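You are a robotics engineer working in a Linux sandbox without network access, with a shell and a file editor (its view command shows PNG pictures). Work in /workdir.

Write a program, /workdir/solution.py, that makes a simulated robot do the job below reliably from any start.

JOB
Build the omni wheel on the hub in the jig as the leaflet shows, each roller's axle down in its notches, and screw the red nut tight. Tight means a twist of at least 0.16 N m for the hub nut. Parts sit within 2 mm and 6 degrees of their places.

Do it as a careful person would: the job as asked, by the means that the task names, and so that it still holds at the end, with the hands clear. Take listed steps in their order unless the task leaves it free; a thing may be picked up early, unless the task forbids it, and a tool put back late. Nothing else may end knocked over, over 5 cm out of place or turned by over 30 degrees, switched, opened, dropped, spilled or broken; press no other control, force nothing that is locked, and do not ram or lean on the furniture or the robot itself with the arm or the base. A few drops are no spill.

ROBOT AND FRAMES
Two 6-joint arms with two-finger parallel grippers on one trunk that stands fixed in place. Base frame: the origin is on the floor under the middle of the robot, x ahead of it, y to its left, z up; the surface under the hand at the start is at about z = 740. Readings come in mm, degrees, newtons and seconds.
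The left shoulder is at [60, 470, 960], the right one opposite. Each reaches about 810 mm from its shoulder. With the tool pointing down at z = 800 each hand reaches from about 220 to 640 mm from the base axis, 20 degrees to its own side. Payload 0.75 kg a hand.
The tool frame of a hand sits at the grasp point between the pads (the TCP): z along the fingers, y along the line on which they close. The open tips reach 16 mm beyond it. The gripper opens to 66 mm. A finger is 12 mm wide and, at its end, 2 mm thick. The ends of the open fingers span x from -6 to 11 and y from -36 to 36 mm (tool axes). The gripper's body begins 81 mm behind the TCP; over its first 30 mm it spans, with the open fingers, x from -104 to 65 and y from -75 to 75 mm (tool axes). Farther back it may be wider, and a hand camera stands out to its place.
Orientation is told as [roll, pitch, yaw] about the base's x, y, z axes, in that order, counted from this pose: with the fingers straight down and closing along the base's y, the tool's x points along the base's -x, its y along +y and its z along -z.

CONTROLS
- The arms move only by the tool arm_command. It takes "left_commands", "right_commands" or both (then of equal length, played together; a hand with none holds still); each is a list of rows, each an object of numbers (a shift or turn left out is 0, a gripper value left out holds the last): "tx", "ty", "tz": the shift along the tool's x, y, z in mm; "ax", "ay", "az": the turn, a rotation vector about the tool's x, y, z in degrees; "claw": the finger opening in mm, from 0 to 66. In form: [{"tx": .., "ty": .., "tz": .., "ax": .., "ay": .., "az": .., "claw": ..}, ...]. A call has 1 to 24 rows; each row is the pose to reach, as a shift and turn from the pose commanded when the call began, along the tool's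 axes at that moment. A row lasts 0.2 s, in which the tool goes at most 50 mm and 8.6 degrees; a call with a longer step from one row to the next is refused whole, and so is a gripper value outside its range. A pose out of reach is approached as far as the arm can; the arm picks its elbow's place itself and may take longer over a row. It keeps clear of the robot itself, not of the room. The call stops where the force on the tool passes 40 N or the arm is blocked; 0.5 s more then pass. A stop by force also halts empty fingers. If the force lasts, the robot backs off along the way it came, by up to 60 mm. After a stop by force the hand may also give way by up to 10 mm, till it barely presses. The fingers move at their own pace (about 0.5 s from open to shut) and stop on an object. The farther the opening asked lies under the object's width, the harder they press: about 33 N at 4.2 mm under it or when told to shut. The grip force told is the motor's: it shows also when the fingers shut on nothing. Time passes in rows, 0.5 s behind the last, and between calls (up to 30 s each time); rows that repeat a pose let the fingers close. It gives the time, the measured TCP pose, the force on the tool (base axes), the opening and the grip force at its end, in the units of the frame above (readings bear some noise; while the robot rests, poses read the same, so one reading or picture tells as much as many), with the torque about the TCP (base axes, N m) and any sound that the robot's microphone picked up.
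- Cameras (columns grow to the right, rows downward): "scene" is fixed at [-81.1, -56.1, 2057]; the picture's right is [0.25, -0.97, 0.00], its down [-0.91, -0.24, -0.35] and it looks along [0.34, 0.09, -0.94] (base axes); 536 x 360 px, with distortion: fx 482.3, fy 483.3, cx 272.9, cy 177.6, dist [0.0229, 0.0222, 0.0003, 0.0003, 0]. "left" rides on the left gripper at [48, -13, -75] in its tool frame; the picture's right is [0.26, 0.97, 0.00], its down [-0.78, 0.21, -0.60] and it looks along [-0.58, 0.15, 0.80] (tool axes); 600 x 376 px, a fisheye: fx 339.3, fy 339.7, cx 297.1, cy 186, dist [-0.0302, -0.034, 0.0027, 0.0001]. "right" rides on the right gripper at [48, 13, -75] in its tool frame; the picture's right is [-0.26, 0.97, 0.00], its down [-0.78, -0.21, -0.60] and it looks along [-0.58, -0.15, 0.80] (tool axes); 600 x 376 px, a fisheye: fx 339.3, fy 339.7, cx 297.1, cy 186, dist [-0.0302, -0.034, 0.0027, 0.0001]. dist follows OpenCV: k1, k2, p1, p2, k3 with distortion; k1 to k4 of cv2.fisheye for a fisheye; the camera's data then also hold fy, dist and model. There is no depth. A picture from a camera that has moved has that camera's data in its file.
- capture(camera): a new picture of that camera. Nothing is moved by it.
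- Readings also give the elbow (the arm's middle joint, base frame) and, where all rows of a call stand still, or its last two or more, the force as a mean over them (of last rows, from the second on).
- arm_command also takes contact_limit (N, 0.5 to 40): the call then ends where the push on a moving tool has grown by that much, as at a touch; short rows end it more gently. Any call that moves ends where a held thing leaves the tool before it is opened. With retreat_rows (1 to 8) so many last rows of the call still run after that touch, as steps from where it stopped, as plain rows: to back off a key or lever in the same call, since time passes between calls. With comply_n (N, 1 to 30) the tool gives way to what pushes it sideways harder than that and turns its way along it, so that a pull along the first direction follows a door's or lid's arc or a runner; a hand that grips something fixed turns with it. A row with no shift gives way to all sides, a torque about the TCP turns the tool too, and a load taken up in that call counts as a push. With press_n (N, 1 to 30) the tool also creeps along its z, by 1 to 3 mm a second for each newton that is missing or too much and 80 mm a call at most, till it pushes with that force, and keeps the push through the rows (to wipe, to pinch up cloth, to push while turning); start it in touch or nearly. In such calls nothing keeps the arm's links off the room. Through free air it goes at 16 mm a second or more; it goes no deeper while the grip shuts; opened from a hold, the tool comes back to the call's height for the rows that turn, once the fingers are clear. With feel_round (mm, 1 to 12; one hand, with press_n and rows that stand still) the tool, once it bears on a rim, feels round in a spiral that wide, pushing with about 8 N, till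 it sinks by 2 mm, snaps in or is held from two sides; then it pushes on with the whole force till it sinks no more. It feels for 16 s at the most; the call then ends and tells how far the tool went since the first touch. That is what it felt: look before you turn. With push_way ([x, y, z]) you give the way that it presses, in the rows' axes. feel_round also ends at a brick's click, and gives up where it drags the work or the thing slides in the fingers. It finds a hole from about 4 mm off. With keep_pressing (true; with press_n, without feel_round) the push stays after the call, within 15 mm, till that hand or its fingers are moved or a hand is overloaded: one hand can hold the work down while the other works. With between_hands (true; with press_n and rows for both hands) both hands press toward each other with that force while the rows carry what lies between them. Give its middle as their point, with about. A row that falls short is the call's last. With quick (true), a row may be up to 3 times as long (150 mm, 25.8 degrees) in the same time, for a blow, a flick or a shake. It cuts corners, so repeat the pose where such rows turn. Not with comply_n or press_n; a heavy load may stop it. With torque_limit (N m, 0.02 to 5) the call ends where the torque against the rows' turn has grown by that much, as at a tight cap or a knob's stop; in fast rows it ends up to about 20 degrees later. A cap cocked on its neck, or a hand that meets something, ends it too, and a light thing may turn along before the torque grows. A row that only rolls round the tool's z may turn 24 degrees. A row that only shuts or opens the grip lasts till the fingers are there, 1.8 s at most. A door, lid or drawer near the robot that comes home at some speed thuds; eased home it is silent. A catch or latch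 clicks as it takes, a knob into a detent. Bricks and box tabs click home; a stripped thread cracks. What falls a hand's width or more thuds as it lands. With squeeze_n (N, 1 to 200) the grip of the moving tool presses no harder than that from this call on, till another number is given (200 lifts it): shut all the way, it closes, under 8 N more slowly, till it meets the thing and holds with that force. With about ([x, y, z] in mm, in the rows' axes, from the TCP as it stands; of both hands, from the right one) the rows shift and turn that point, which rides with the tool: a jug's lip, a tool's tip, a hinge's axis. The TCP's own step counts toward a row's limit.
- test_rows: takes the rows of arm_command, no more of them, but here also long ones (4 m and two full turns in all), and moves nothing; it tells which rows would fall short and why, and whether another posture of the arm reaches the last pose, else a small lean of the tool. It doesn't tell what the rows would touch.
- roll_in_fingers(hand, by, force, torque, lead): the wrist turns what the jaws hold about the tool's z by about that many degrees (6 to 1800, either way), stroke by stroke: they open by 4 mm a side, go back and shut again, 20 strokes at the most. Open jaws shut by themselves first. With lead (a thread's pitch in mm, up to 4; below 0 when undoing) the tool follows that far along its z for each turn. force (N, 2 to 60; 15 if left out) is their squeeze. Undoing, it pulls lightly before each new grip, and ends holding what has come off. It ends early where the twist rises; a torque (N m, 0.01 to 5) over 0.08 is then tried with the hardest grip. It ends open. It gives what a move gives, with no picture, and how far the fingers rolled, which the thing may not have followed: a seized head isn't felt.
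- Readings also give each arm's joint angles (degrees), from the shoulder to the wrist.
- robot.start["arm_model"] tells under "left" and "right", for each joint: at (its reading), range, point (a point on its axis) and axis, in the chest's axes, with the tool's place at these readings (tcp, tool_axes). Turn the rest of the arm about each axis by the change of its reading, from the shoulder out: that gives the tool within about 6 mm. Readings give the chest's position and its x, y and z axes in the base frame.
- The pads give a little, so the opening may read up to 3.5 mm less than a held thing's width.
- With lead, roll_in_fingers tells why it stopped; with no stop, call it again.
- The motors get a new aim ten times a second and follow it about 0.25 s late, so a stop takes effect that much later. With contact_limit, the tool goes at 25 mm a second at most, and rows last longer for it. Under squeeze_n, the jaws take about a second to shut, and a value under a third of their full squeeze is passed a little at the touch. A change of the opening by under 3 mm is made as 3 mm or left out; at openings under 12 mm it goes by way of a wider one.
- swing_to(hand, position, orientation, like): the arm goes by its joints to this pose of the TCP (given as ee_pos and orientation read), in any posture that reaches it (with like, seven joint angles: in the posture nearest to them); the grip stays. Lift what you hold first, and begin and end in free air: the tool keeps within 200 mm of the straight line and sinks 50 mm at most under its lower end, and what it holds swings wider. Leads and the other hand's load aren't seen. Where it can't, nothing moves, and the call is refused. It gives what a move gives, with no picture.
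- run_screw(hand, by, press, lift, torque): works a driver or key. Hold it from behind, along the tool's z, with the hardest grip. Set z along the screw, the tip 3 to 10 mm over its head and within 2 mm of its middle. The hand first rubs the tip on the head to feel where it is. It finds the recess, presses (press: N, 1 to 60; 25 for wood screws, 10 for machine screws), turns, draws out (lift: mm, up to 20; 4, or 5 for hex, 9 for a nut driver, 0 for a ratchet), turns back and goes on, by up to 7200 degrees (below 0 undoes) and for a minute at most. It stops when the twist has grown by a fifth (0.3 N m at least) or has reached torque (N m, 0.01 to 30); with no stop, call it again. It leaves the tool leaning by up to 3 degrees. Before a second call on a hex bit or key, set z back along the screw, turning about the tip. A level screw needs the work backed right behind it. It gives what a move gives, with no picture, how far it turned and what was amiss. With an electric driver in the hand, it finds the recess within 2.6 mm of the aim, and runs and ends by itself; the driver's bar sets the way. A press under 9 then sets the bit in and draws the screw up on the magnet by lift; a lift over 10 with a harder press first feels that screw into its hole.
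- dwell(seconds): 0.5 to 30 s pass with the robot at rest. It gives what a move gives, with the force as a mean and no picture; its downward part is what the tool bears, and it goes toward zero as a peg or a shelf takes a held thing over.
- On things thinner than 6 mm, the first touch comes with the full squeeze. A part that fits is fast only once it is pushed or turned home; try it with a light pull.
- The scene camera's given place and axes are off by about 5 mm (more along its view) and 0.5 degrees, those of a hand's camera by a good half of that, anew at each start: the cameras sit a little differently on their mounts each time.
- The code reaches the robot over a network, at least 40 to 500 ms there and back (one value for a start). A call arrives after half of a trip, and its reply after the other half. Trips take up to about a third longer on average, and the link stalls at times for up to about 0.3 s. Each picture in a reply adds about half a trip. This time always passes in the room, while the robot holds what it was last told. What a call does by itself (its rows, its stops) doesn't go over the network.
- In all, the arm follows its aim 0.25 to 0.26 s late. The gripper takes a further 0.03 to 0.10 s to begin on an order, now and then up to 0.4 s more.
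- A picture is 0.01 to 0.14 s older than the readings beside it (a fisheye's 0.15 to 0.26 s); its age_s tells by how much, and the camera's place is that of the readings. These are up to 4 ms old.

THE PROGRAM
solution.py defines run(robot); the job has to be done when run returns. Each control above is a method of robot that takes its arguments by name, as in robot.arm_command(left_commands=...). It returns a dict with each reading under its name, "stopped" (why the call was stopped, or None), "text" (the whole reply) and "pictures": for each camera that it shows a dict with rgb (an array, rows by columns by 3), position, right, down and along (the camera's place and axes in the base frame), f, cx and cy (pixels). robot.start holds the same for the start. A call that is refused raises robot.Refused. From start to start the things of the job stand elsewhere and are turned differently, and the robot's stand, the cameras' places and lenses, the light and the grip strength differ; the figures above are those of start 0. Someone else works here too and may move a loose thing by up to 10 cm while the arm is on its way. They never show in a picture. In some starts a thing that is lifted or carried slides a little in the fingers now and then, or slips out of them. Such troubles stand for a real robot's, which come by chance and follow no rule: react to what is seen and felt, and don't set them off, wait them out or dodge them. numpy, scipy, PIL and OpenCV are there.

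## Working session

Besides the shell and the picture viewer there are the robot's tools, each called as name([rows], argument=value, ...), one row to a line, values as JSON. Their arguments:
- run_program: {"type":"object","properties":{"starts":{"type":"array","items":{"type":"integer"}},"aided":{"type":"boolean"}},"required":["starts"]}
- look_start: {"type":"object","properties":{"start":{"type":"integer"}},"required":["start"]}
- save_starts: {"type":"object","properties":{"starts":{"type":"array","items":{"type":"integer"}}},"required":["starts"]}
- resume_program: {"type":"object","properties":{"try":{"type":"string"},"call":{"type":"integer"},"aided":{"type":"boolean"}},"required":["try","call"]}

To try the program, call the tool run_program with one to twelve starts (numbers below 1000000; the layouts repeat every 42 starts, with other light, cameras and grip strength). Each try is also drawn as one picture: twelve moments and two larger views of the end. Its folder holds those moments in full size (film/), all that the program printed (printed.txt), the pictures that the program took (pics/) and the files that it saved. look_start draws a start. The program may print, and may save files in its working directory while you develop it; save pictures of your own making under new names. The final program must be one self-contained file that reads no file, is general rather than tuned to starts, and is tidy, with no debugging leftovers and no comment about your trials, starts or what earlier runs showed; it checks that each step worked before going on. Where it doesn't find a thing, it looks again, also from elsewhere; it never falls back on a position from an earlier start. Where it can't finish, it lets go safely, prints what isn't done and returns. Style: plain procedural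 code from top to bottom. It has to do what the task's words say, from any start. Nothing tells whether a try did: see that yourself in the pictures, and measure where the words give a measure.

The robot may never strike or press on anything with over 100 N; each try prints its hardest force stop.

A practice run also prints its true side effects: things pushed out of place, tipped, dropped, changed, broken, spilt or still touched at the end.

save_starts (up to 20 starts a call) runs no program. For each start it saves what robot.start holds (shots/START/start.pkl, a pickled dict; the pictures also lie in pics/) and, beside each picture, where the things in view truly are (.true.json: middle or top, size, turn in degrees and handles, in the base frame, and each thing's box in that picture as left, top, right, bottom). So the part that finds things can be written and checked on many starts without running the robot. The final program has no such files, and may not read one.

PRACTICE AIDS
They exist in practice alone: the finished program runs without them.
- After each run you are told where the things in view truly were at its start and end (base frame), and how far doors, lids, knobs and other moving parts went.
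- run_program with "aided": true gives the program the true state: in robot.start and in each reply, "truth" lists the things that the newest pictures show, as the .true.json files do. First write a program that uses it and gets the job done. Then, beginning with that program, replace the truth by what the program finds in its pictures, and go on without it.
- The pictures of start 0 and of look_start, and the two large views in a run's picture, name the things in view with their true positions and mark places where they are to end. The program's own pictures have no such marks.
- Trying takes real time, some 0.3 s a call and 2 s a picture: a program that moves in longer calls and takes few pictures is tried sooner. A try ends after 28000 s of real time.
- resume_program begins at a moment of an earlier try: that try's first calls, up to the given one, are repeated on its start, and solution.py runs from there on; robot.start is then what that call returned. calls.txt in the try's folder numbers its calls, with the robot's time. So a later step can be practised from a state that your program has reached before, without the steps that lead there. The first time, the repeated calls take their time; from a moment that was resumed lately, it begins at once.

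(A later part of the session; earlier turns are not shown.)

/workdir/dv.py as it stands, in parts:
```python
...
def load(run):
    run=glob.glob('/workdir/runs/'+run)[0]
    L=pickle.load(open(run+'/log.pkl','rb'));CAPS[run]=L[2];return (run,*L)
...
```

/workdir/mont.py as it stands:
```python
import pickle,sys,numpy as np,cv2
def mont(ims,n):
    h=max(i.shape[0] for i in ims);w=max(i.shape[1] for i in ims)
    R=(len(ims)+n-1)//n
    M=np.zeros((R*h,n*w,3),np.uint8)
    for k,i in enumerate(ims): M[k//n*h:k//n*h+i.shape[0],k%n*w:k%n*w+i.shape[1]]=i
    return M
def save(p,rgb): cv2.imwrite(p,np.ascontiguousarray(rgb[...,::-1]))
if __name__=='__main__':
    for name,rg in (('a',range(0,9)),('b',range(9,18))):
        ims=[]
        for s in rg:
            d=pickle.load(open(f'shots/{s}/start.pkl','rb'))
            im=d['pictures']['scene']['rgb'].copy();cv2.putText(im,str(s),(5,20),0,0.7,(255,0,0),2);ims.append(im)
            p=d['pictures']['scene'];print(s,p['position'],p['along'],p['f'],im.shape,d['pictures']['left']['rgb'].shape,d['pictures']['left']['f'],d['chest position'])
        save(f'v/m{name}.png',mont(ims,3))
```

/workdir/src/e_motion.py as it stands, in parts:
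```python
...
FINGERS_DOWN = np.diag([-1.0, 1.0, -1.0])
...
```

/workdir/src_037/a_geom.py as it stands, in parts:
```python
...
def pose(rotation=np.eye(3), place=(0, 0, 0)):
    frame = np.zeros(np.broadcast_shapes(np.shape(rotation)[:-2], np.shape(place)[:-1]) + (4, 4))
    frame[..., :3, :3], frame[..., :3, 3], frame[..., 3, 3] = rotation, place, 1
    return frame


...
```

View /workdir/v/a.png

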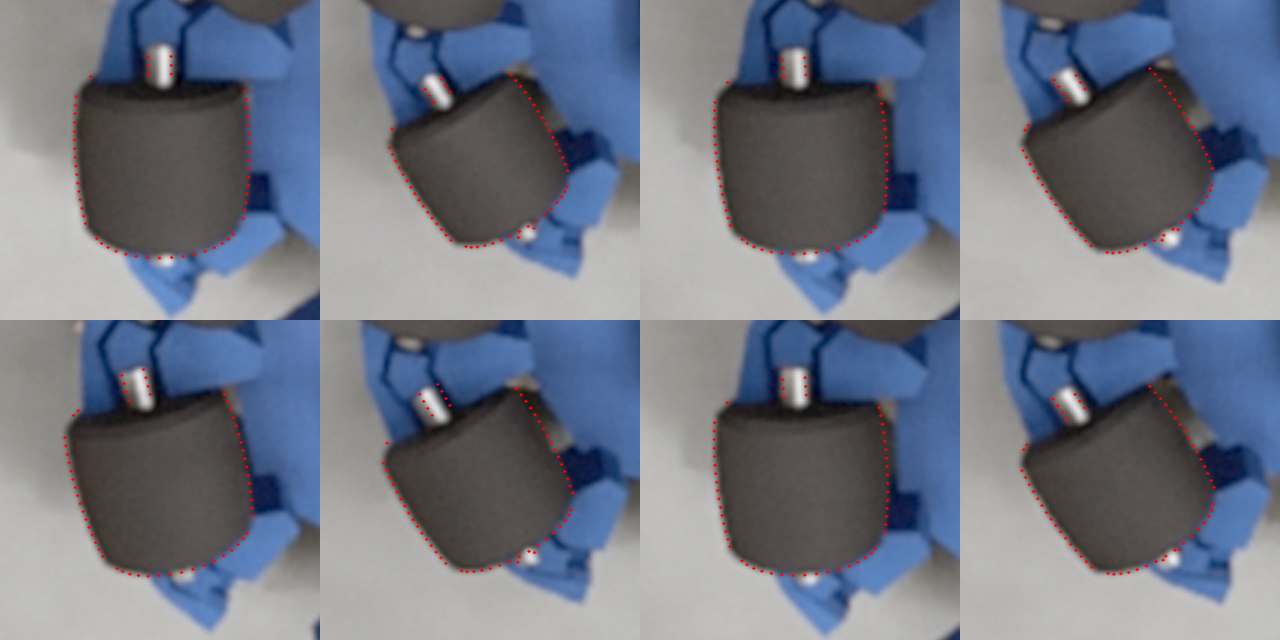

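```bash
cd /workdir && cat > e58.py <<'E'
from dv import *
import collections
S=collections.Counter()
for p in sorted(glob.glob('runs/0*/log.pkl')):
    if int(p[5:8])<24: continue
    try: fits,moves,truth=pickle.load(open(p,'rb'))
    except Exception: continue
    last={}
    for i,(n,k,kw,r) in enumerate(moves):
        if k!='arm_command': continue
        h='left' if 'left_commands' in kw else 'right';c=kw[h+'_commands'][-1].get('claw')
        if c: last[h]=c
        if c==0 and kw.get('squeeze_n')==12:
            o=last[h];kind={42:'across',36:'across',30:'across',46.5:'aslant',40.5:'aslant',34.5:'aslant',42.5:'ends',36.5:'ends',30.5:'ends'}.get(o)
            if not kind: continue
            w=r[h+'_gripper_width'];w2=moves[min(i+1,len(moves)-1)][3][h+'_gripper_width'];ok=17<w<33 and 17<w2<33
            S[kind,ok]+=1
            if kind=='ends' or not ok:
                tool=pose(Rotation.from_euler('xyz',r[h+'_orientation'],degrees=True).as_matrix()@FINGERS_DOWN,r[h+'_ee_pos'])
                ks=[c for c in truth if c<n and truth[c]];t=min((x for x in truth[max(ks)] if 'roller' in x['name']),key=lambda x:norm(np.array(x['centre'])-tool[:3,3]),default=None) if ks else None
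                if t:
                    a=np.radians(t['yaw']+90);ax=np.array([np.cos(a),np.sin(a),0])
                    print(p[5:-8],n,kind,ok,w,w2,t['centre'],'mis %.0f'%np.degrees(np.arccos(abs(ax@tool[:3,1]))),'lean %.0f'%np.degrees(np.arccos(-tool[2,2])))
print(S)
E
python3 e58.py
```

```text
024_start16 36 aslant False 24.8 0.0 [609.0, -4.0, 752.0] mis 73 lean 43
029_start13 37 ends True 21.3 21.3 [644.0, 54.0, 752.0] mis 14 lean 39
029_start26 32 ends True 21.2 21.2 [602.0, -1.0, 752.0] mis 8 lean 40
029_start5 399 ends True 21.5 21.5 [686.0, 262.0, 752.0] mis 24 lean 25
031_start11 83 ends False 21.8 0.0 [604.0, 148.0, 761.0] mis 23 lean 21
031_start18 77 ends True 21.4 21.4 [427.0, 96.0, 752.0] mis 10 lean 2
031_start19 354 ends True 21.6 21.6 [300.0, 214.0, 761.0] mis 4 lean 5
032_start18 406 ends False 28.7 42.6 [521.0, 177.0, 755.0] mis 39 lean 24
034_start20 262 ends True 21.3 21.3 [681.0, 190.0, 752.0] mis 11 lean 30
034_start22 151 ends True 21.4 21.4 [586.0, -23.0, 752.0] mis 2 lean 44
034_start22 221 ends True 21.4 21.4 [602.0, 94.0, 761.0] mis 23 lean 30
034_start23 244 ends True 21.5 21.5 [407.0, -6.0, 752.0] mis 8 lean 10
034_start24 305 ends True 21.4 21.4 [548.0, 16.0, 752.0] mis 21 lean 26
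034_start25 80 ends True 21.4 21.4 [535.0, 14.0, 754.0] mis 24 lean 30
034_start25 480 ends True 21.4 21.4 [276.0, 229.0, 752.0] mis 6 lean 4
034_start30 125 ends False 0.0 0.0 [617.0, -41.0, 752.0] mis 24 lean 36
034_start30 141 ends True 21.4 21.4 [621.0, -31.0, 752.0] mis 3 lean 49
034_start30 264 ends True 21.1 21.1 [630.0, 62.0, 752.0] mis 6 lean 36
037_start101 32 ends False 17.8 43.0 [567.0, -5.0, 752.0] mis 23 lean 35
037_start101 48 ends False 0.0 42.7 [574.0, -8.0, 752.0] mis 27 lean 36
037_start101 67 ends True 22.3 21.6 [608.0, -8.0, 752.0] mis 21 lean 41
037_start101 138 ends True 21.4 21.4 [343.0, 198.0, 752.0] mis 6 lean 7
037_start102 79 ends False 22.4 0.0 [427.0, 96.0, 752.0] mis 20 lean 9
037_start109 77 ends True 22.7 22.0 [535.0, 14.0, 754.0] mis 19 lean 29
037_start109 443 ends True 21.3 21.3 [276.0, 229.0, 752.0] mis 6 lean 4
037_start112 379 ends True 21.4 21.4 [546.0, 123.0, 761.0] mis 4 lean 11
037_start114 129 ends False 0.0 42.5 [617.0, -41.0, 752.0] mis 23 lean 37
037_start114 144 ends True 21.2 21.2 [627.0, -24.0, 752.0] mis 11 lean 41
037_start114 205 ends False 0.0 42.1 [630.0, 62.0, 752.0] mis 6 lean 36
037_start114 221 ends False 16.2 42.5 [651.0, 61.0, 752.0] mis 25 lean 40
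037_start88 267 ends True 21.3 21.3 [579.0, -10.0, 752.0] mis 18 lean 35
037_start90 173 ends True 21.7 21.4 [601.0, 35.0, 752.0] mis 20 lean 29
037_start90 271 ends True 21.4 21.4 [601.0, 296.0, 761.0] mis 4 lean 6
037_start93 51 ends False 0.0 42.0 [621.0, 3.0, 752.0] mis 24 lean 47
037_start93 102 ends True 22.0 22.0 [634.0, -6.0, 755.0] mis 46 lean 51
037_start93 243 ends True 21.3 21.3 [466.0, 68.0, 752.0] mis 1 lean 6
037_start97 36 ends True 21.4 21.4 [644.0, 54.0, 752.0] mis 17 lean 37
037_start97 113 ends True 21.4 21.4 [581.0, -10.0, 752.0] mis 7 lean 34
041_start1010 108 ends True 21.6 21.6 [584.0, 38.0, 752.0] mis 11 lean 31
041_start1010 248 ends True 21.2 21.2 [499.0, -105.0, 752.0] mis 11 lean 11
041_start1010 353 ends True 21.3 21.3 [388.0, 207.0, 752.0] mis 1 lean 1
041_start1012 281 ends False 20.4 6.0 [579.0, -10.0, 752.0] mis 27 lean 37
041_start1012 296 ends False 17.5 42.4 [582.0, -10.0, 752.0] mis 27 lean 37
041_start1012 311 ends False 0.0 42.8 [597.0, -13.0, 752.0] mis 26 lean 41
041_start1012 327 ends True 21.4 21.4 [609.0, -10.0, 752.0] mis 17 lean 43
041_start1012 403 ends True 27.9 21.8 [386.0, 132.0, 752.0] mis 9 lean 6
041_start1017 40 ends False 0.0 42.8 [621.0, 3.0, 752.0] mis 31 lean 48
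041_start1017 55 ends True 21.2 21.2 [621.0, 3.0, 752.0] mis 19 lean 44
041_start1017 159 ends True 21.4 21.4 [466.0, 68.0, 752.0] mis 2 lean 6
041_start1017 254 ends False 0.0 0.0 [636.0, 29.0, 752.0] mis 23 lean 50
Counter({('across', True): 390, ('ends', True): 34, ('aslant', True): 20, ('ends', False): 15, ('aslant', False): 1})
```

```bash
cd /workdir && cp -r src src_040 && grep -n "doubts\|rejected\|behind_wheel\|park_pose\|job.area\|rough_grasps\|make_grasps" src/[a-y]*.py | cut -c1-170; cat ed.py
```

```text
src/b_parts.py:18:                 edges=lambda eye: edges, dark=False, rough_grasps=[], lift=0.0, axis=2, least_share=0.55, viewing=80,
src/b_parts.py:23:def make_grasps(poses, width):
src/b_parts.py:30:    return make_grasps([shift(UP * (height + 5 * np.sin(np.radians(abs(lean))))) @ spin("z", yaw) @ spin("y", lean) @ TIPS_DOWN
src/b_parts.py:132:        return make_grasps([spin("z", yaw) @ spin("y", lean) @ shift(UP * height) @ TIPS_DOWN
src/b_parts.py:142:                grasps=make_grasps(across, 24), rough_grasps=[aslant, by_the_ends],
src/e_motion.py:162:def park_pose(hand, waist=45):
src/e_motion.py:168:    ends = joints_for(hand, np.array([job.arms[hand].reading, park_pose(hand)]))
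src/e_motion.py:176:        travel(hand, as_true(hand, park_pose(hand)))
src/f_plan.py:53:    grasps = np.concatenate([thing.model.grasps, *thing.model.rough_grasps])
src/g_look.py:3:def make_thing(model, frame, doubts=0):
src/g_look.py:4:    """A thing on the table; doubts counts the reasons to try the other parts of its kind first."""
src/g_look.py:5:    return SimpleNamespace(model=model, pose=frame, measured=False, fitted=False, doubts=doubts, moves=0, give=0.0)
src/g_look.py:138:def behind_wheel(place, eye):
src/g_look.py:147:        rejections = sum(norm(other - place) < 24 for other in job.rejected)
src/g_look.py:148:        if not known and rejections < 3 and not behind_wheel(place, eye):
src/g_look.py:155:    job.area = map_table(view)
src/g_look.py:156:    spots, eye = spot_parts(view, job.area), view.camera[:3, 3]
src/g_look.py:159:        if not (thing.measured and (spotted or behind_wheel(thing.pose[:3, 3], eye))):
src/g_look.py:169:            note_spots([spot for spot in spot_parts(view, job.area) if spot[0] is model], view.camera[:3, 3])
src/g_look.py:178:        job.area = map_table(view)
src/g_look.py:179:        for frame in spot_hubs(view, job.area):
src/g_look.py:211:        job.rejected.append(thing.pose[:3, 3])
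src/g_look.py:224:    thing.fitted, thing.doubts = False, -1
src/g_look.py:245:        if attempt or not any(thing.measured or thing.doubts < 1 for thing in loose(model)):
src/g_look.py:249:        thing = min(loose(model), key=lambda thing: thing.doubts, default=None)
src/h_handle.py:26:            thing.measured, thing.doubts = False, thing.doubts + 1
src/h_handle.py:62:    return make_grasps([inv(arm.in_hand)], arm.opening + 1)
src/h_handle.py:248:            thing.doubts, thing.give = thing.doubts + 0.4, min(thing.give + 3, 9)
src/j_job.py:4:    job.robot, job.things, job.fixtures, job.rejected = robot, [], [], []
def sub(f,old,new,count=1):
    f='/workdir/src/'+[x for x in __import__('os').listdir('/workdir/src') if x.startswith(f+'_')][0];s=open(f).read()
    assert old in s,(f,old);open(f,'w').write(s.replace(old,new) if count==0 else s.replace(old,new,count))
def fn(f,name,new):
    import re
    f='/workdir/src/'+[x for x in __import__('os').listdir('/workdir/src') if x.startswith(f+'_')][0];s=open(f).read()
    a=s.index('def %s('%name);m=re.search(r'\n\n\n(?=\S)|\n\n\n?\Z',s[a:]);b=a+m.start()
    open(f,'w').write(s[:a]+new.strip('\n')+s[b:] if new.strip() else s[:a]+s[a+m.end():])
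```

```bash
cd /workdir && wc -l src/*.py && cat src/a_geom.py src/b_parts.py src/c_vision.py
```

```text
  148 src/a_geom.py
  187 src/b_parts.py
  195 src/c_vision.py
  117 src/d_survey.py
  220 src/e_motion.py
  142 src/f_plan.py
  259 src/g_look.py
  257 src/h_handle.py
   97 src/i_nut.py
  117 src/j_job.py
   77 src/z_dev.py
 1816 total
"""Builds the omni wheel on the hub in the jig: notched plate, eight rollers, star plate, nut.

The scene camera maps the table. Each part is then measured with a hand camera by fitting its
outline, taken, measured again in the fingers and lowered into place against a fresh measurement
of the wheel. Lengths are in mm, angles in degrees, and poses are 4 x 4 matrices.
"""
from types import SimpleNamespace

import cv2
import numpy as np
from numpy.linalg import inv, norm
from scipy.spatial import ConvexHull
from scipy.spatial.transform import Rotation

TABLE = 740.0
UP = np.array([0.0, 0.0, 1.0])
HANDS = ("left", "right")
SHOULDERS = {"left": np.array([60.0, 470.0, 960.0]), "right": np.array([60.0, -470.0, 960.0])}

job = SimpleNamespace()  # all that is known about the robot and the table during a run


class Trouble(Exception):
    """The job cannot be carried on."""


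# ------------------------------------------------------------------ poses and solids

def pose(rotation=np.eye(3), place=(0, 0, 0)):
    frame = np.zeros(np.broadcast_shapes(np.shape(rotation)[:-2], np.shape(place)[:-1]) + (4, 4))
    frame[..., :3, :3], frame[..., :3, 3], frame[..., 3, 3] = rotation, place, 1
    return frame


def shift(place):
    return pose(place=place)


def spin(axis, degrees):
    angles = np.radians(degrees)
    frame = pose(place=np.zeros(np.shape(angles) + (3,)))
    first, second = {"x": (1, 2), "y": (2, 0), "z": (0, 1)}[axis]
    frame[..., first, first] = frame[..., second, second] = np.cos(angles)
    frame[..., second, first], frame[..., first, second] = np.sin(angles), -np.sin(angles)
    return frame


def turn_between(first, second):
    """The rotation vector, in the outer axes, that turns the first pose into the second."""
    return Rotation.from_matrix(second[:3, :3] @ first[:3, :3].T).as_rotvec(degrees=True)


def turned(frame, vector):
    """The pose turned about its own origin by a rotation vector in the outer axes."""
    return pose(Rotation.from_rotvec(vector, degrees=True).as_matrix() @ frame[:3, :3], frame[:3, 3])


def placed(frame, points):
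    offset = frame[..., None, :3, 3] if frame.ndim > 2 else frame[:3, 3]
    return points @ np.swapaxes(frame[..., :3, :3], -1, -2) + offset


def unit(vectors):
    return vectors / (norm(vectors, axis=-1, keepdims=True) + 1e-12)


def grid(*axes):
    return np.stack(np.meshgrid(*axes, indexing="ij"), -1).reshape(-1, len(axes)).astype(float)


def spread(limit, step):
    return step * np.arange(-int(limit / step), int(limit / step) + 1)


def level(outline, z):
    return np.c_[np.array(outline, float), np.full(len(outline), z)]


def circle(radius, count=32, start=0.0):
    angles = np.radians(start) + np.linspace(0, 2 * np.pi, count, endpoint=False)
    return radius * np.c_[np.cos(angles), np.sin(angles)]


def oblong(x, y):
    return np.array([(x, y), (-x, y), (-x, -y), (x, -y)], float)


def loop(outline, z):
    return level(np.vstack([outline, outline[:1]]), z)


def uprights(outline, low, high):
    return list(np.stack([level(outline, low), level(outline, high)], 1))


def solid(*corners):
    """A convex body as (planes, corners); the planes' values are negative inside it."""
    corners = np.vstack(corners).astype(float)
    return np.unique(ConvexHull(corners).equations.round(5), axis=0), corners


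def prism(outline, low, high):
    return solid(level(outline, low), level(outline, high))


def solids_at(frame, solids):
    back = inv(frame)
    return [(planes @ back, placed(frame, corners)) for planes, corners in solids]


def hidden(points, eye, solids, slack):
    """Which points the solids, each shrunk by slack, hide from the eye."""
    covered = np.zeros(len(points), bool)
    for planes, _ in solids:
        rate = (eye - points) @ planes[:, :3].T + 1e-9
        crossing = -(points @ planes[:, :3].T + planes[:, 3] + slack) / rate
        covered |= np.where(rate < 0, crossing, 0).max(1).clip(0) < np.where(rate > 0, crossing, 1).min(1).clip(None, 1)
    return covered


def clearance(tools, points, solids, enough):
    """For each tool pose, how far the points that ride on it stay from the solids, up to enough.

    Points far behind the finger tips lie far apart, so they count as balls.
    """
    radii = np.interp(points[:, 2], (-81, -20), (9, 0))
    cloud = placed(tools, points).reshape(-1, 3)
    order = np.argsort(cloud[:, 2])
    x, y, z = cloud[order].T.copy()
    gaps = np.full(len(cloud), enough + 9.0)
    for planes, corners in solids:
        low, high = corners.min(0) - enough - 9, corners.max(0) + enough + 9
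        end = np.searchsorted(z, high[2])
        near = order[:end][(x[:end] > low[0]) & (x[:end] < high[0]) & (y[:end] > low[1]) & (y[:end] < high[1])]
        gaps[near] = np.minimum(gaps[near], (planes[:, :3] @ cloud[near].T + planes[:, 3:]).max(0))
    return (gaps.reshape(len(tools), len(points)) - radii).min(1).clip(None, enough)


def traced(lines, step=2.0):
    """Points along the polylines, with the direction of the line at each."""
    starts = np.vstack([line[:-1] for line in lines])
    spans = np.vstack([np.diff(line, axis=0) for line in lines])
    counts = np.maximum(1, np.round(norm(spans, axis=1) / step)).astype(int)
    which = np.repeat(np.arange(len(starts)), counts)
    shares = np.concatenate([(np.arange(count) + 0.5) / count for count in counts])
    return starts[which] + shares[:, None] * spans[which], unit(spans)[which]


# ------------------------------------------------------------------ the parts and the gripper
# The origin of the hub, a plate or the nut is the middle of its underside; a plate's x points
# through a pocket. The origin of a roller is its middle, and its y is the axle.

FLANGE_TOP, SHANK_TOP, STUD_TOP = 31.8, 62.8, 75.7
NOTCHED_HEIGHT, STAR_HEIGHT, NUT_HEIGHT = 14.6, 16.0, 14.5
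SEAT = (50.0, 0.0, 11.5)  # the middle of a roller whose axle is down in the notches
BARREL = np.array([(-10.6, 10.25), (-9.85, 11.05), (-7.5, 11.4), (-5, 11.65), (-2.5, 11.8), (0, 11.85),
                   (2.5, 11.8), (5, 11.65), (7.5, 11.4), (9.85, 11.05), (10.6, 10.25)])  # (y, radius)
TIP = 15.3  # the finger tips along the tool's z
TIPS = np.array([3.3, 0.0, TIP])  # the point midway between them, in the tool's axes
TIPS_DOWN = spin("y", 180) @ shift(-TIPS)  # the tool pointing down with that point at the origin


def part(name, lines, solids, **more):
    edges = traced(lines)
    usual = dict(radius=max((norm(corners[:, :2], axis=1).max() for _, corners in solids), default=0),
                 edges=lambda eye: edges, dark=False, rough_grasps=[], lift=0.0, axis=2, least_share=0.55, viewing=80,
                 doubt=(15, 15, 15, 5, 5, 8), doubt_in_hand=(4, 4, 4, 5, 5, 5))
    return SimpleNamespace(name=name, solids=solids, **{**usual, **more})


def make_grasps(poses, width):
    """Tool poses in a part's own axes, each with the part's width between the fingers."""
    return np.array([(tool, width) for tool in poses], [("pose", float, (4, 4)), ("width", float)])


def boss_grasps(height, yaws, width):
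    """Grasps that take a round boss of this height by its sides, at several leans."""
    return make_grasps([shift(UP * (height + 5 * np.sin(np.radians(abs(lean))))) @ spin("z", yaw) @ spin("y", lean) @ TIPS_DOWN
                        for yaw in yaws for lean in range(-45, 50, 5)], width)


def with_mirror(half):
    """The outline of a plate's arm from its half; the arm's middle lies at 22.5 degrees."""
    half = np.array(half, float)
    return np.vstack([half, (half @ np.array([[1, 1], [1, -1]]) / np.sqrt(2))[::-1]])


def on_arm(x):
    return x, x * np.tan(np.pi / 8)


def make_plate(name, arm_lines, arm_solids, height):
    """A plate from one of its eight arms: a disc with a round boss and a square hole."""
    turns = spin("z", np.arange(0, 360, 45))
    lines = [placed(turn, line) for turn in turns for line in arm_lines]
    lines += [loop(circle(17), height), loop(circle(17), 3.7), loop(oblong(8.15, 8.15), height)]
    solids = [body for turn in turns for body in solids_at(turn, arm_solids)]
    solids += [prism(circle(40.2, 8, 22.5), 0, 3.7), prism(circle(17, 24), 0, height)]
    return part(name, lines, solids, height=height, twins=turns[::2], bulk=prism(circle(61, 16), 0, height),
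                grasps=boss_grasps(height - 8.5, range(0, 90, 10), 34), yaws=range(0, 90, 5),
                shell=np.vstack([level(circle(radius, 24), z) for radius in (20, 40, 60) for z in (0, height)]))


def make_notched_plate():
    top, side = NOTCHED_HEIGHT, 11.75
    inner = with_mirror([(33.9, side), (46.4, side), on_arm(46.4)])
    outer = with_mirror([on_arm(53.75), (53.75, side), (58.4, side), on_arm(55.5)])
    stop = with_mirror([(48, 17), (52.5, 17), on_arm(52.5)])
    foot = with_mirror([(37.2, side), (58.4, side), on_arm(55.5)])
    floor = with_mirror([(48, side), (52.5, side)])
    pocket = np.array([(37.2, -side), (37.2, side)])
    lines = [loop(inner, top), level(outer, top), level(stop, top), level(foot, 0), level(pocket, 0), level(pocket, 3.7),
             level(floor[:2], 9.8), level(floor[2:], 9.8), *uprights(outer[[2, 5]], 0, top), *uprights(inner[[0, 5]], 3.7, top)]
    solids = [prism(inner, 0, top), prism(outer[:4], 0, top), prism(outer[4:], 0, top), prism(stop, 0, top),
              prism(np.vstack([inner, outer]), 0, 9.4)]
    return make_plate("notched plate", lines, solids, top)


def make_star_plate():
    arm = with_mirror([(37.2, 12.05), (58.5, 12.05), on_arm(55.45)])
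    lines = [level(np.vstack([(37.2, -12.05), arm]), z) for z in (0, 3.85)]
    return make_plate("star plate", lines, [prism(arm, 0, 3.85)], STAR_HEIGHT)


def make_hub():
    base, block, shank, chamfer = oblong(39.8, 49.65), oblong(21.95, 21.95), oblong(8.05, 8.05), oblong(6.1, 6.1)
    lines = [loop(base, 0), loop(base, 4.7), loop(block, 4.7), loop(block, 26), *uprights(block, 4.7, 26),
             loop(circle(23.65), FLANGE_TOP), loop(shank, FLANGE_TOP), loop(shank, 60.2), *uprights(shank, FLANGE_TOP, 60.2),
             loop(chamfer, SHANK_TOP), loop(circle(4.05, 16), STUD_TOP)]
    lines += [loop(circle(3.3, 12) + bolt, 6.9) for bolt in oblong(30.1, 40.2)]
    solids = [prism(base, 0, 4.7), prism(block, 0, 26), prism(circle(23.65, 24), 26, FLANGE_TOP),
              solid(level(shank, 0), level(shank, 60.2), level(chamfer, SHANK_TOP)),
              solid(level(circle(5, 12), 0), level(circle(5, 12), STUD_TOP - 1), level(circle(4.05, 12), STUD_TOP))]
    return part("hub", lines, solids, least_share=0.45)


def make_nut():
    """A knurled disc on a narrow collar."""
    lines = [loop(circle(16, 64), NUT_HEIGHT), loop(circle(16, 64), 5.1), loop(circle(5.45, 32), NUT_HEIGHT)]
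    bulk = prism(circle(16, 24), 0, NUT_HEIGHT)
    return part("nut", lines, [prism(circle(16, 32), 5.1, NUT_HEIGHT)], twins=spin("z", np.arange(0, 360, 10)), bulk=bulk,
                grasps=boss_grasps(4.0, [0], 32), shell=bulk[1], yaws=[0], viewing=50, least_share=0.62,
                doubt=(15, 15, 15, 3, 3, 0.01), doubt_in_hand=(3, 3, 3, 3, 3, 0.01))


def make_hub_top():
    """What shows of the hub above a plate."""
    shank = oblong(8.05, 8.05)
    lines = [loop(shank, 60.2), *uprights(shank, 46, 60.2), loop(oblong(6.1, 6.1), SHANK_TOP), loop(circle(4.05, 16), STUD_TOP)]
    return part("hub top", lines, make_hub().solids)


def barrel_outline(eye, ends=True):
    """The silhouette of a roller as the eye sees it: both flanks and the rims of its ends."""
    y, radius = BARREL[1:-1].T
    bearing, distance = np.arctan2(eye[2], eye[0]), np.hypot(eye[0], eye[2])
    graze = np.arccos(np.clip((radius + np.gradient(radius, y) * (eye[1] - y)) / distance, -1, 1))
    lines = [np.c_[radius * np.cos(bearing + side * graze), y, radius * np.sin(bearing + side * graze)] for side in (1, -1)]
    for end, (rim, shoulder) in ((-1, BARREL[:2]), (1, BARREL[:-3:-1])) if ends else ():
        beyond = end * (eye[1] - rim[0])
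        y, radius = shoulder if abs(beyond) > distance else rim
        angles = bearing + np.pi * (beyond > 0) + np.linspace(-1.25, 1.25, 17)
        lines.append(np.c_[radius * np.cos(angles), np.full(17, y), radius * np.sin(angles)])
    return traced(lines, 1.2)


def roller_outline(eye):
    """The silhouette of the barrel and of the ends of its axle."""
    across = 1.5 * unit(np.cross((0, 1, 0), eye))
    axle = [np.outer((11.2, 16.2), (0, end, 0)) + side * across for end in (1, -1) for side in (1, -1)]
    return [np.vstack(pair) for pair in zip(barrel_outline(eye), traced(axle, 1.2))]


def make_roller():
    """A barrel on a thin axle. It is seated when held across the barrel; the rough grasps only serve to shift it."""
    def rings(profile, count):
        return np.vstack([level(circle(radius, count), y)[:, [0, 2, 1]] for y, radius in profile])

    def rough(yaws, leans, height, width):
        return make_grasps([spin("z", yaw) @ spin("y", lean) @ shift(UP * height) @ TIPS_DOWN
                            for yaw, lean in grid(yaws, np.outer((1, -1), leans).ravel())], width)

    body, axle = solid(rings(BARREL[[0, 2, 8, 10]], 16)), solid(rings([(-16.5, 1.5), (16.5, 1.5)], 6))
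    across = [spin("z", 90) @ spin("y", lean) @ shift((-lean / 25, 0, -4)) @ TIPS_DOWN for lean in range(-50, 55, 5)]
    aslant = rough((25, 40, 55, 72, 108, 125, 140, 155), range(20, 60, 5), -2, 28.5)
    by_the_ends = rough((-22, -11, 0, 11, 22), (30, 40, 50), 4.5, 24.5)
    rolls = spin("y", np.arange(0, 360, 5))
    return part("roller", [axle[1]], [axle, body], edges=barrel_outline, dark=True, lift=12.0, axis=1,
                twins=np.vstack([rolls, rolls @ spin("z", 180)]), bulk=prism(circle(16, 12), -12, 12),
                grasps=make_grasps(across, 24), rough_grasps=[aslant, by_the_ends],
                shell=np.vstack([body[1], axle[1]]), yaws=range(0, 180, 12), viewing=50, least_share=0.6,
                doubt=(15, 15, 15, 3, 0.01, 15), doubt_in_hand=(0.7, 3, 3, 2, 0.01, 1))


def finger_section(opening, side, back):
    """The corners of a finger's cross-section, this far back from its tip."""
    far, near = -1.35 - 0.353 * back, 8.5 + 0.198 * back
    inner, outer = opening / 2 + 0.096 * back, opening / 2 + 1.7 + 0.436 * back
    return level([(far, side * inner), (near, side * inner), (near, side * outer), (far, side * outer)], TIP - back)


def finger_solids(opening):
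    """The fingers and their mounts, which hide part of a hand's picture."""
    fingers = [solid(finger_section(opening, side, 0), finger_section(opening, side, 96)) for side in (1, -1)]
    mounts = [prism(oblong(25, 12) + (2, side * (opening / 2 + 18)), -81, -47) for side in (1, -1)]
    return fingers + mounts


def finger_edges(opening):
    """The edges of the fingers that the hand's own camera sees."""
    lines = []
    for side in (1, -1):
        def edge(corner, *backs):
            return np.array([finger_section(opening, side, back)[corner] for back in backs])
        lines += [finger_section(opening, side, 0)[:2], edge(0, 1.5, 45), edge(1, 10, 30), edge(2, 2, 28)]
    return part("fingers", lines, [])


def gripper_points(opening):
    """Points on the fingers and in their rail, the camera and the housings, for keeping them clear of things."""
    backs = (0, 1.5, 3, 5, 7.5, 10, 14, 19, 25, 32, 40, 50, 62, 78)
    sections = [finger_section(opening, side, back) for side in (1, -1) for back in backs]
    fingers = [traced([np.vstack([section, section[:1]])], 6 + (TIP - section[0, 2]) / 8)[0] for section in sections]
    boxes = [((-20, 20), (-75, 75), (-104, -81)), ((45, 65), (-25, 25), (-93, -70)),
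             ((-104, -57), (-24, 24), (-136, -96)), ((-35, 25), (-30, 30), (-180, -122))]
    body = [grid(*[np.linspace(low, high, 2 + (high - low) // 21) for low, high in box]) for box in boxes]
    return np.vstack(sections + fingers + body)


HUB, HUB_TOP, NOTCHED, STAR = make_hub(), make_hub_top(), make_notched_plate(), make_star_plate()
NUT, ROLLER = make_nut(), make_roller()
FLANKS = SimpleNamespace(**{**vars(ROLLER), "edges": lambda eye: barrel_outline(eye, ends=False)})  # of a seated roller
WHOLE_ROLLER = SimpleNamespace(**{**vars(ROLLER), "edges": roller_outline, "dark": False, "doubt": (15, 15, 15, 15, 0.01, 15)})


# ------------------------------------------------------------------ finding outlines in pictures

def camera_pose(picture):
    axes = np.c_[picture["right"], picture["down"], picture["along"]]
    return pose(Rotation.from_matrix(axes).as_matrix(), picture["position"])


def make_view(picture, camera, blockers=()):
    """A picture with the pose of its camera and the solids that are in its way."""
    rgb = picture["rgb"].astype(np.float32)
    return SimpleNamespace(lens=picture, camera=camera, rgb=rgb, smooth=cv2.GaussianBlur(rgb, (0, 0), 0.7),
                           blockers=list(blockers))


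def project(view, points):
    lens, k = view.lens, view.lens["dist"]
    x, y, z = np.moveaxis(placed(inv(view.camera), points), -1, 0)
    off_axis = np.hypot(x, y) + 1e-9
    angle = np.minimum(np.arctan2(off_axis, z), 1.3)
    if lens["model"] == "fisheye":
        scale = angle * np.polyval([k[3], k[2], k[1], k[0], 1], angle ** 2) / off_axis
    else:
        scale = np.tan(angle) * np.polyval([k[4], k[1], k[0], 1], np.minimum(np.tan(angle) ** 2, 1)) / off_axis
    return np.stack([lens["cx"] + lens["f"] * scale * x, lens["cy"] + lens["fy"] * scale * y], -1)


def sampled(image, pixels):
    pixels = pixels.astype(np.float32)
    return cv2.remap(image, pixels[..., 0], pixels[..., 1], cv2.INTER_LINEAR)


def in_picture(view, pixels):
    return (pixels > 5).all(1) & (pixels < np.array(view.rgb.shape[1::-1]) - 6).all(1)


def visible_edges(view, model, frame, blockers):
    """The model's edge points that show in the view, their pixels, and the edges' normals there."""
    eye = view.camera[:3, 3]
    points, tangents = model.edges(placed(inv(frame), eye))
    world = placed(frame, points)
    pixels = project(view, world)
    normals = unit(project(view, placed(frame, points + 0.1 * tangents)) - pixels)[:, ::-1] * (1, -1)
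    if model.dark:
        normals *= np.sign(((pixels - project(view, frame[:3, 3])) * normals).sum(1))[:, None]
    keep = np.flatnonzero(in_picture(view, pixels))
    keep = keep[~hidden(world[keep], eye, view.blockers, -1.2)]
    keep = keep[~hidden(world[keep], eye, blockers, -0.4)]
    keep = keep[~hidden(world[keep], eye, solids_at(frame, model.solids), 0.5 if model.dark else 0.15)]
    return points[keep], pixels[keep], normals[keep]


def nearest_edges(view, pixels, normals, reach, dark):
    """How far along each normal the picture has an edge, and whether it has one within reach."""
    steps = spread(reach + 1, 0.5)
    line = pixels[:, None] + steps[:, None] * normals[:, None]
    along = (normals[:, ::-1] * (1, -1))[:, None]
    colours = sum(sampled(view.smooth, line + side * along) for side in (-1, 0, 1)) / 3
    change = colours[:, 2:] - colours[:, :-2]
    slope = change.sum(2).clip(0) / np.sqrt(3) if dark else norm(change, axis=2)
    strength = slope / np.sqrt(4 * colours[:, 1:-1].mean(2) + 32)
    before, here, after = slope[:, :-2], slope[:, 1:-1], slope[:, 2:]
    peaks = np.where((here >= before) & (here >= after), strength[:, 1:-1], 0)
    steps = steps[2:-2]
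    best = np.arange(len(pixels)), (np.sqrt(peaks.clip(0, 1)) * np.exp(-0.5 * (steps / reach) ** 2)).argmax(1)
    between = 0.25 * (before - after)[best] / np.minimum((before - 2 * here + after)[best], -1e-6)
    return steps[best[1]] + between.clip(-0.25, 0.25), peaks[best] > 0.18


def fit(view, model, guess, blockers, doubt, reaches=(6, 4, 3, 2, 2)):
    """Moves the guessed pose until the model's edges lie on the picture's.

    doubt tells how far the guess may be off, along and about its own axes. The result holds the
    pose, the number of edge points that agree with the picture and their share of those in view.
    """
    def moved(values):
        return guess @ pose(Rotation.from_rotvec(values[3:], degrees=True).as_matrix(), values[:3])

    values, pull = np.zeros(6), np.diag(1 / np.square(np.array(doubt, float)))
    for reach in reaches:
        points, pixels, normals = visible_edges(view, model, moved(values), blockers)
        if len(points) < 10:
            return SimpleNamespace(pose=guess, count=0, share=0.0)
        offsets, found = nearest_edges(view, pixels, normals, reach, model.dark)
        slopes = np.stack([((project(view, placed(moved(values + 0.01 * axis), points)) - pixels) * normals).sum(1) / 0.01
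                           for axis in np.eye(6)], 1)
        change = np.zeros(6)
        for scale in np.geomspace(reach / 2, reach / 5, 6):
            weights = found / (1 + ((slopes @ change - offsets) / scale) ** 2)
            change = np.linalg.solve(slopes.T * weights @ slopes + pull, slopes.T @ (weights * offsets) - pull @ values)
        values = values + change
    agree = found & (abs(slopes @ change - offsets) < 0.8)
    return SimpleNamespace(pose=moved(values), count=int(agree.sum()), share=float(agree.mean()))


def edge_directions(image, dark, blur):
    """A complex picture of the edges' directions; doubled angles unless the dark side counts."""
    tone = cv2.GaussianBlur(np.sqrt(image + 8), (0, 0), 0.8)
    slope = (cv2.Sobel(tone, cv2.CV_32F, 1, 0) + 1j * cv2.Sobel(tone, cv2.CV_32F, 0, 1)) / 8
    if dark:
        field = slope.sum(2) / (abs(slope.sum(2)) + 0.8)
    else:
        field = (slope ** 2).sum(2) / ((abs(slope) ** 2).sum(2) + 0.03)
    return cv2.GaussianBlur(np.dstack([field.real, field.imag]).astype(np.float32), (0, 0), blur)


def search(view, model, guesses, shifts, blockers, doubt, tries=4, blur=2.0):
    """Slides each guessed pose over the shifts, fits the most promising ones and gives the best."""
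    field = edge_directions(view.rgb, model.dark, blur)
    ranked = []
    for guess in guesses:
        points, _, normals = visible_edges(view, model, guess, blockers)
        if len(points) < 10:
            continue
        some = slice(None, None, 1 + len(points) // 200)
        way = (normals[some] @ (1, 1j)) ** (1 if model.dark else 2)
        met = sampled(field, project(view, placed(guess, points[some]) + shifts[:, None]))
        scores = (met[..., 0] * way.real + met[..., 1] * way.imag).mean(1)
        for _ in range(2):
            best = shifts[scores.argmax()]
            ranked.append((scores.max(), shift(best) @ guess))
            scores[norm((shifts - best)[:, :2], axis=1) < 6] = -1
    ranked.sort(key=lambda entry: -entry[0])
    fits = [fit(view, model, frame, blockers, doubt, (3 * blur, 6, 4, 3, 2, 2)) for _, frame in ranked[:tries]]
    return max(fits, key=lambda result: result.share * result.count ** 0.3,
               default=SimpleNamespace(pose=guesses[0], count=0, share=0.0))


def blackness(view, frame, blockers):
    """The share of a roller's outline along which the picture is black inside and lighter outside."""
    _, pixels, normals = visible_edges(view, ROLLER, frame, blockers)
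    inside, outside = sampled(view.smooth, np.array([pixels - 7 * normals, pixels + 7 * normals]))
    outside = outside.mean(1)
    return (inside.max(1) < np.minimum(0.45 * np.percentile(outside, 75), 0.8 * outside)).mean()


def in_sight(view, points, blockers):
    eye = view.camera[:3, 3]
    return points[in_picture(view, project(view, points)) & ~hidden(points, eye, view.blockers, -1.5) & ~hidden(points, eye, blockers, 0)]


def axle_contrast(view, frame, blockers):
    """How clearly, from 0 to 1, the picture shows the ends of the axle of a roller at frame."""
    points = in_sight(view, placed(frame, grid([0], (-15, -13.5, 13.5, 15), [0])), blockers + solids_at(frame, ROLLER.solids[1:]))
    if not len(points):
        return 0.5
    across = unit(np.cross(frame[:3, 1], view.camera[:3, 3] - frame[:3, 3]))
    light = sampled(view.smooth, project(view, points[:, None] + spread(3, 0.25)[:, None] * across)).mean(2)
    ridge = abs(light[:, 3:-3] - (light[:, :-6] + light[:, 6:]) / 2).max(1)
    return np.mean(np.minimum(ridge / (0.12 * light.max(1) + 5), 1))


def looks_red(view, frame, blockers):
    """Tells whether the top of a nut at frame is red in the picture."""
    points = in_sight(view, placed(frame, level(circle(11, 16), NUT_HEIGHT)), blockers)
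    if not len(points):
        return False
    red, green, _ = np.median(sampled(view.smooth, project(view, points[None]))[0], 0)
    return red > 1.6 * green


def bleached(view):
    """The view with all that has a colour made light, so that only black stands out."""
    colour = ((np.ptp(view.smooth, axis=2) / (view.smooth.max(2) + 15) - 0.22) / 0.1).clip(0, 1)[..., None]
    light = 0.6 * np.percentile(view.smooth.mean(2), 80)
    return make_view({**view.lens, "rgb": view.rgb + colour * (light - view.rgb).clip(0)}, view.camera, view.blockers)


def search_any_roller(view, guess, shifts, blockers):
    """Looks for a roller that may lean on something, stand on its end or be lighter than its ground."""
    turns = grid(spread(90, 15), [0], spread(90, 15))
    guesses = guess @ pose(Rotation.from_rotvec(turns[norm(turns, axis=1) < 92], degrees=True).as_matrix())
    return search(view, WHOLE_ROLLER, guesses[abs(guesses[:, 2, 1]) < 0.88], shifts, blockers, WHOLE_ROLLER.doubt, tries=8)


def confirm_roller(view, first, guess, shifts, blockers):
    """The best fit of a roller, if a first one leaves doubt; its outline is nearly square, and dark neighbours blur it."""
    def merit(seen):
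        axle = axle_contrast(view, seen.pose, blockers)
        if seen.count <= 18 or axle < 0.45 or blackness(view, seen.pose, blockers) < (0.3 if axle > 0.7 else 0.78):
            return 0.0
        return seen.share + 0.4 * axle - 0.008 * abs((seen.pose - guess)[2, 3])

    if merit(first) > 1.2:
        return first
    whole, sight = search_any_roller(view, guess, shifts, blockers), first.pose[:3, 3] - view.camera[:3, 3]
    fits = [first, whole] if whole.share > 0.72 else [first]
    for picture in (view, bleached(view)):
        for yaw, rise in grid((0, 90), (-8, 0, 8)):
            start = shift(sight * (rise + (guess - first.pose)[2, 3]) / sight[2]) @ first.pose
            fits.append(search(picture, ROLLER, [turned(start, UP * (yaw + more)) for more in spread(30, 10)],
                               grid(spread(5, 1), spread(5, 1), [0]), blockers, ROLLER.doubt, tries=1, blur=1.0))
    best = max(fits, key=merit)
    return best if merit(best) else SimpleNamespace(pose=first.pose, count=0, share=0.0)
```

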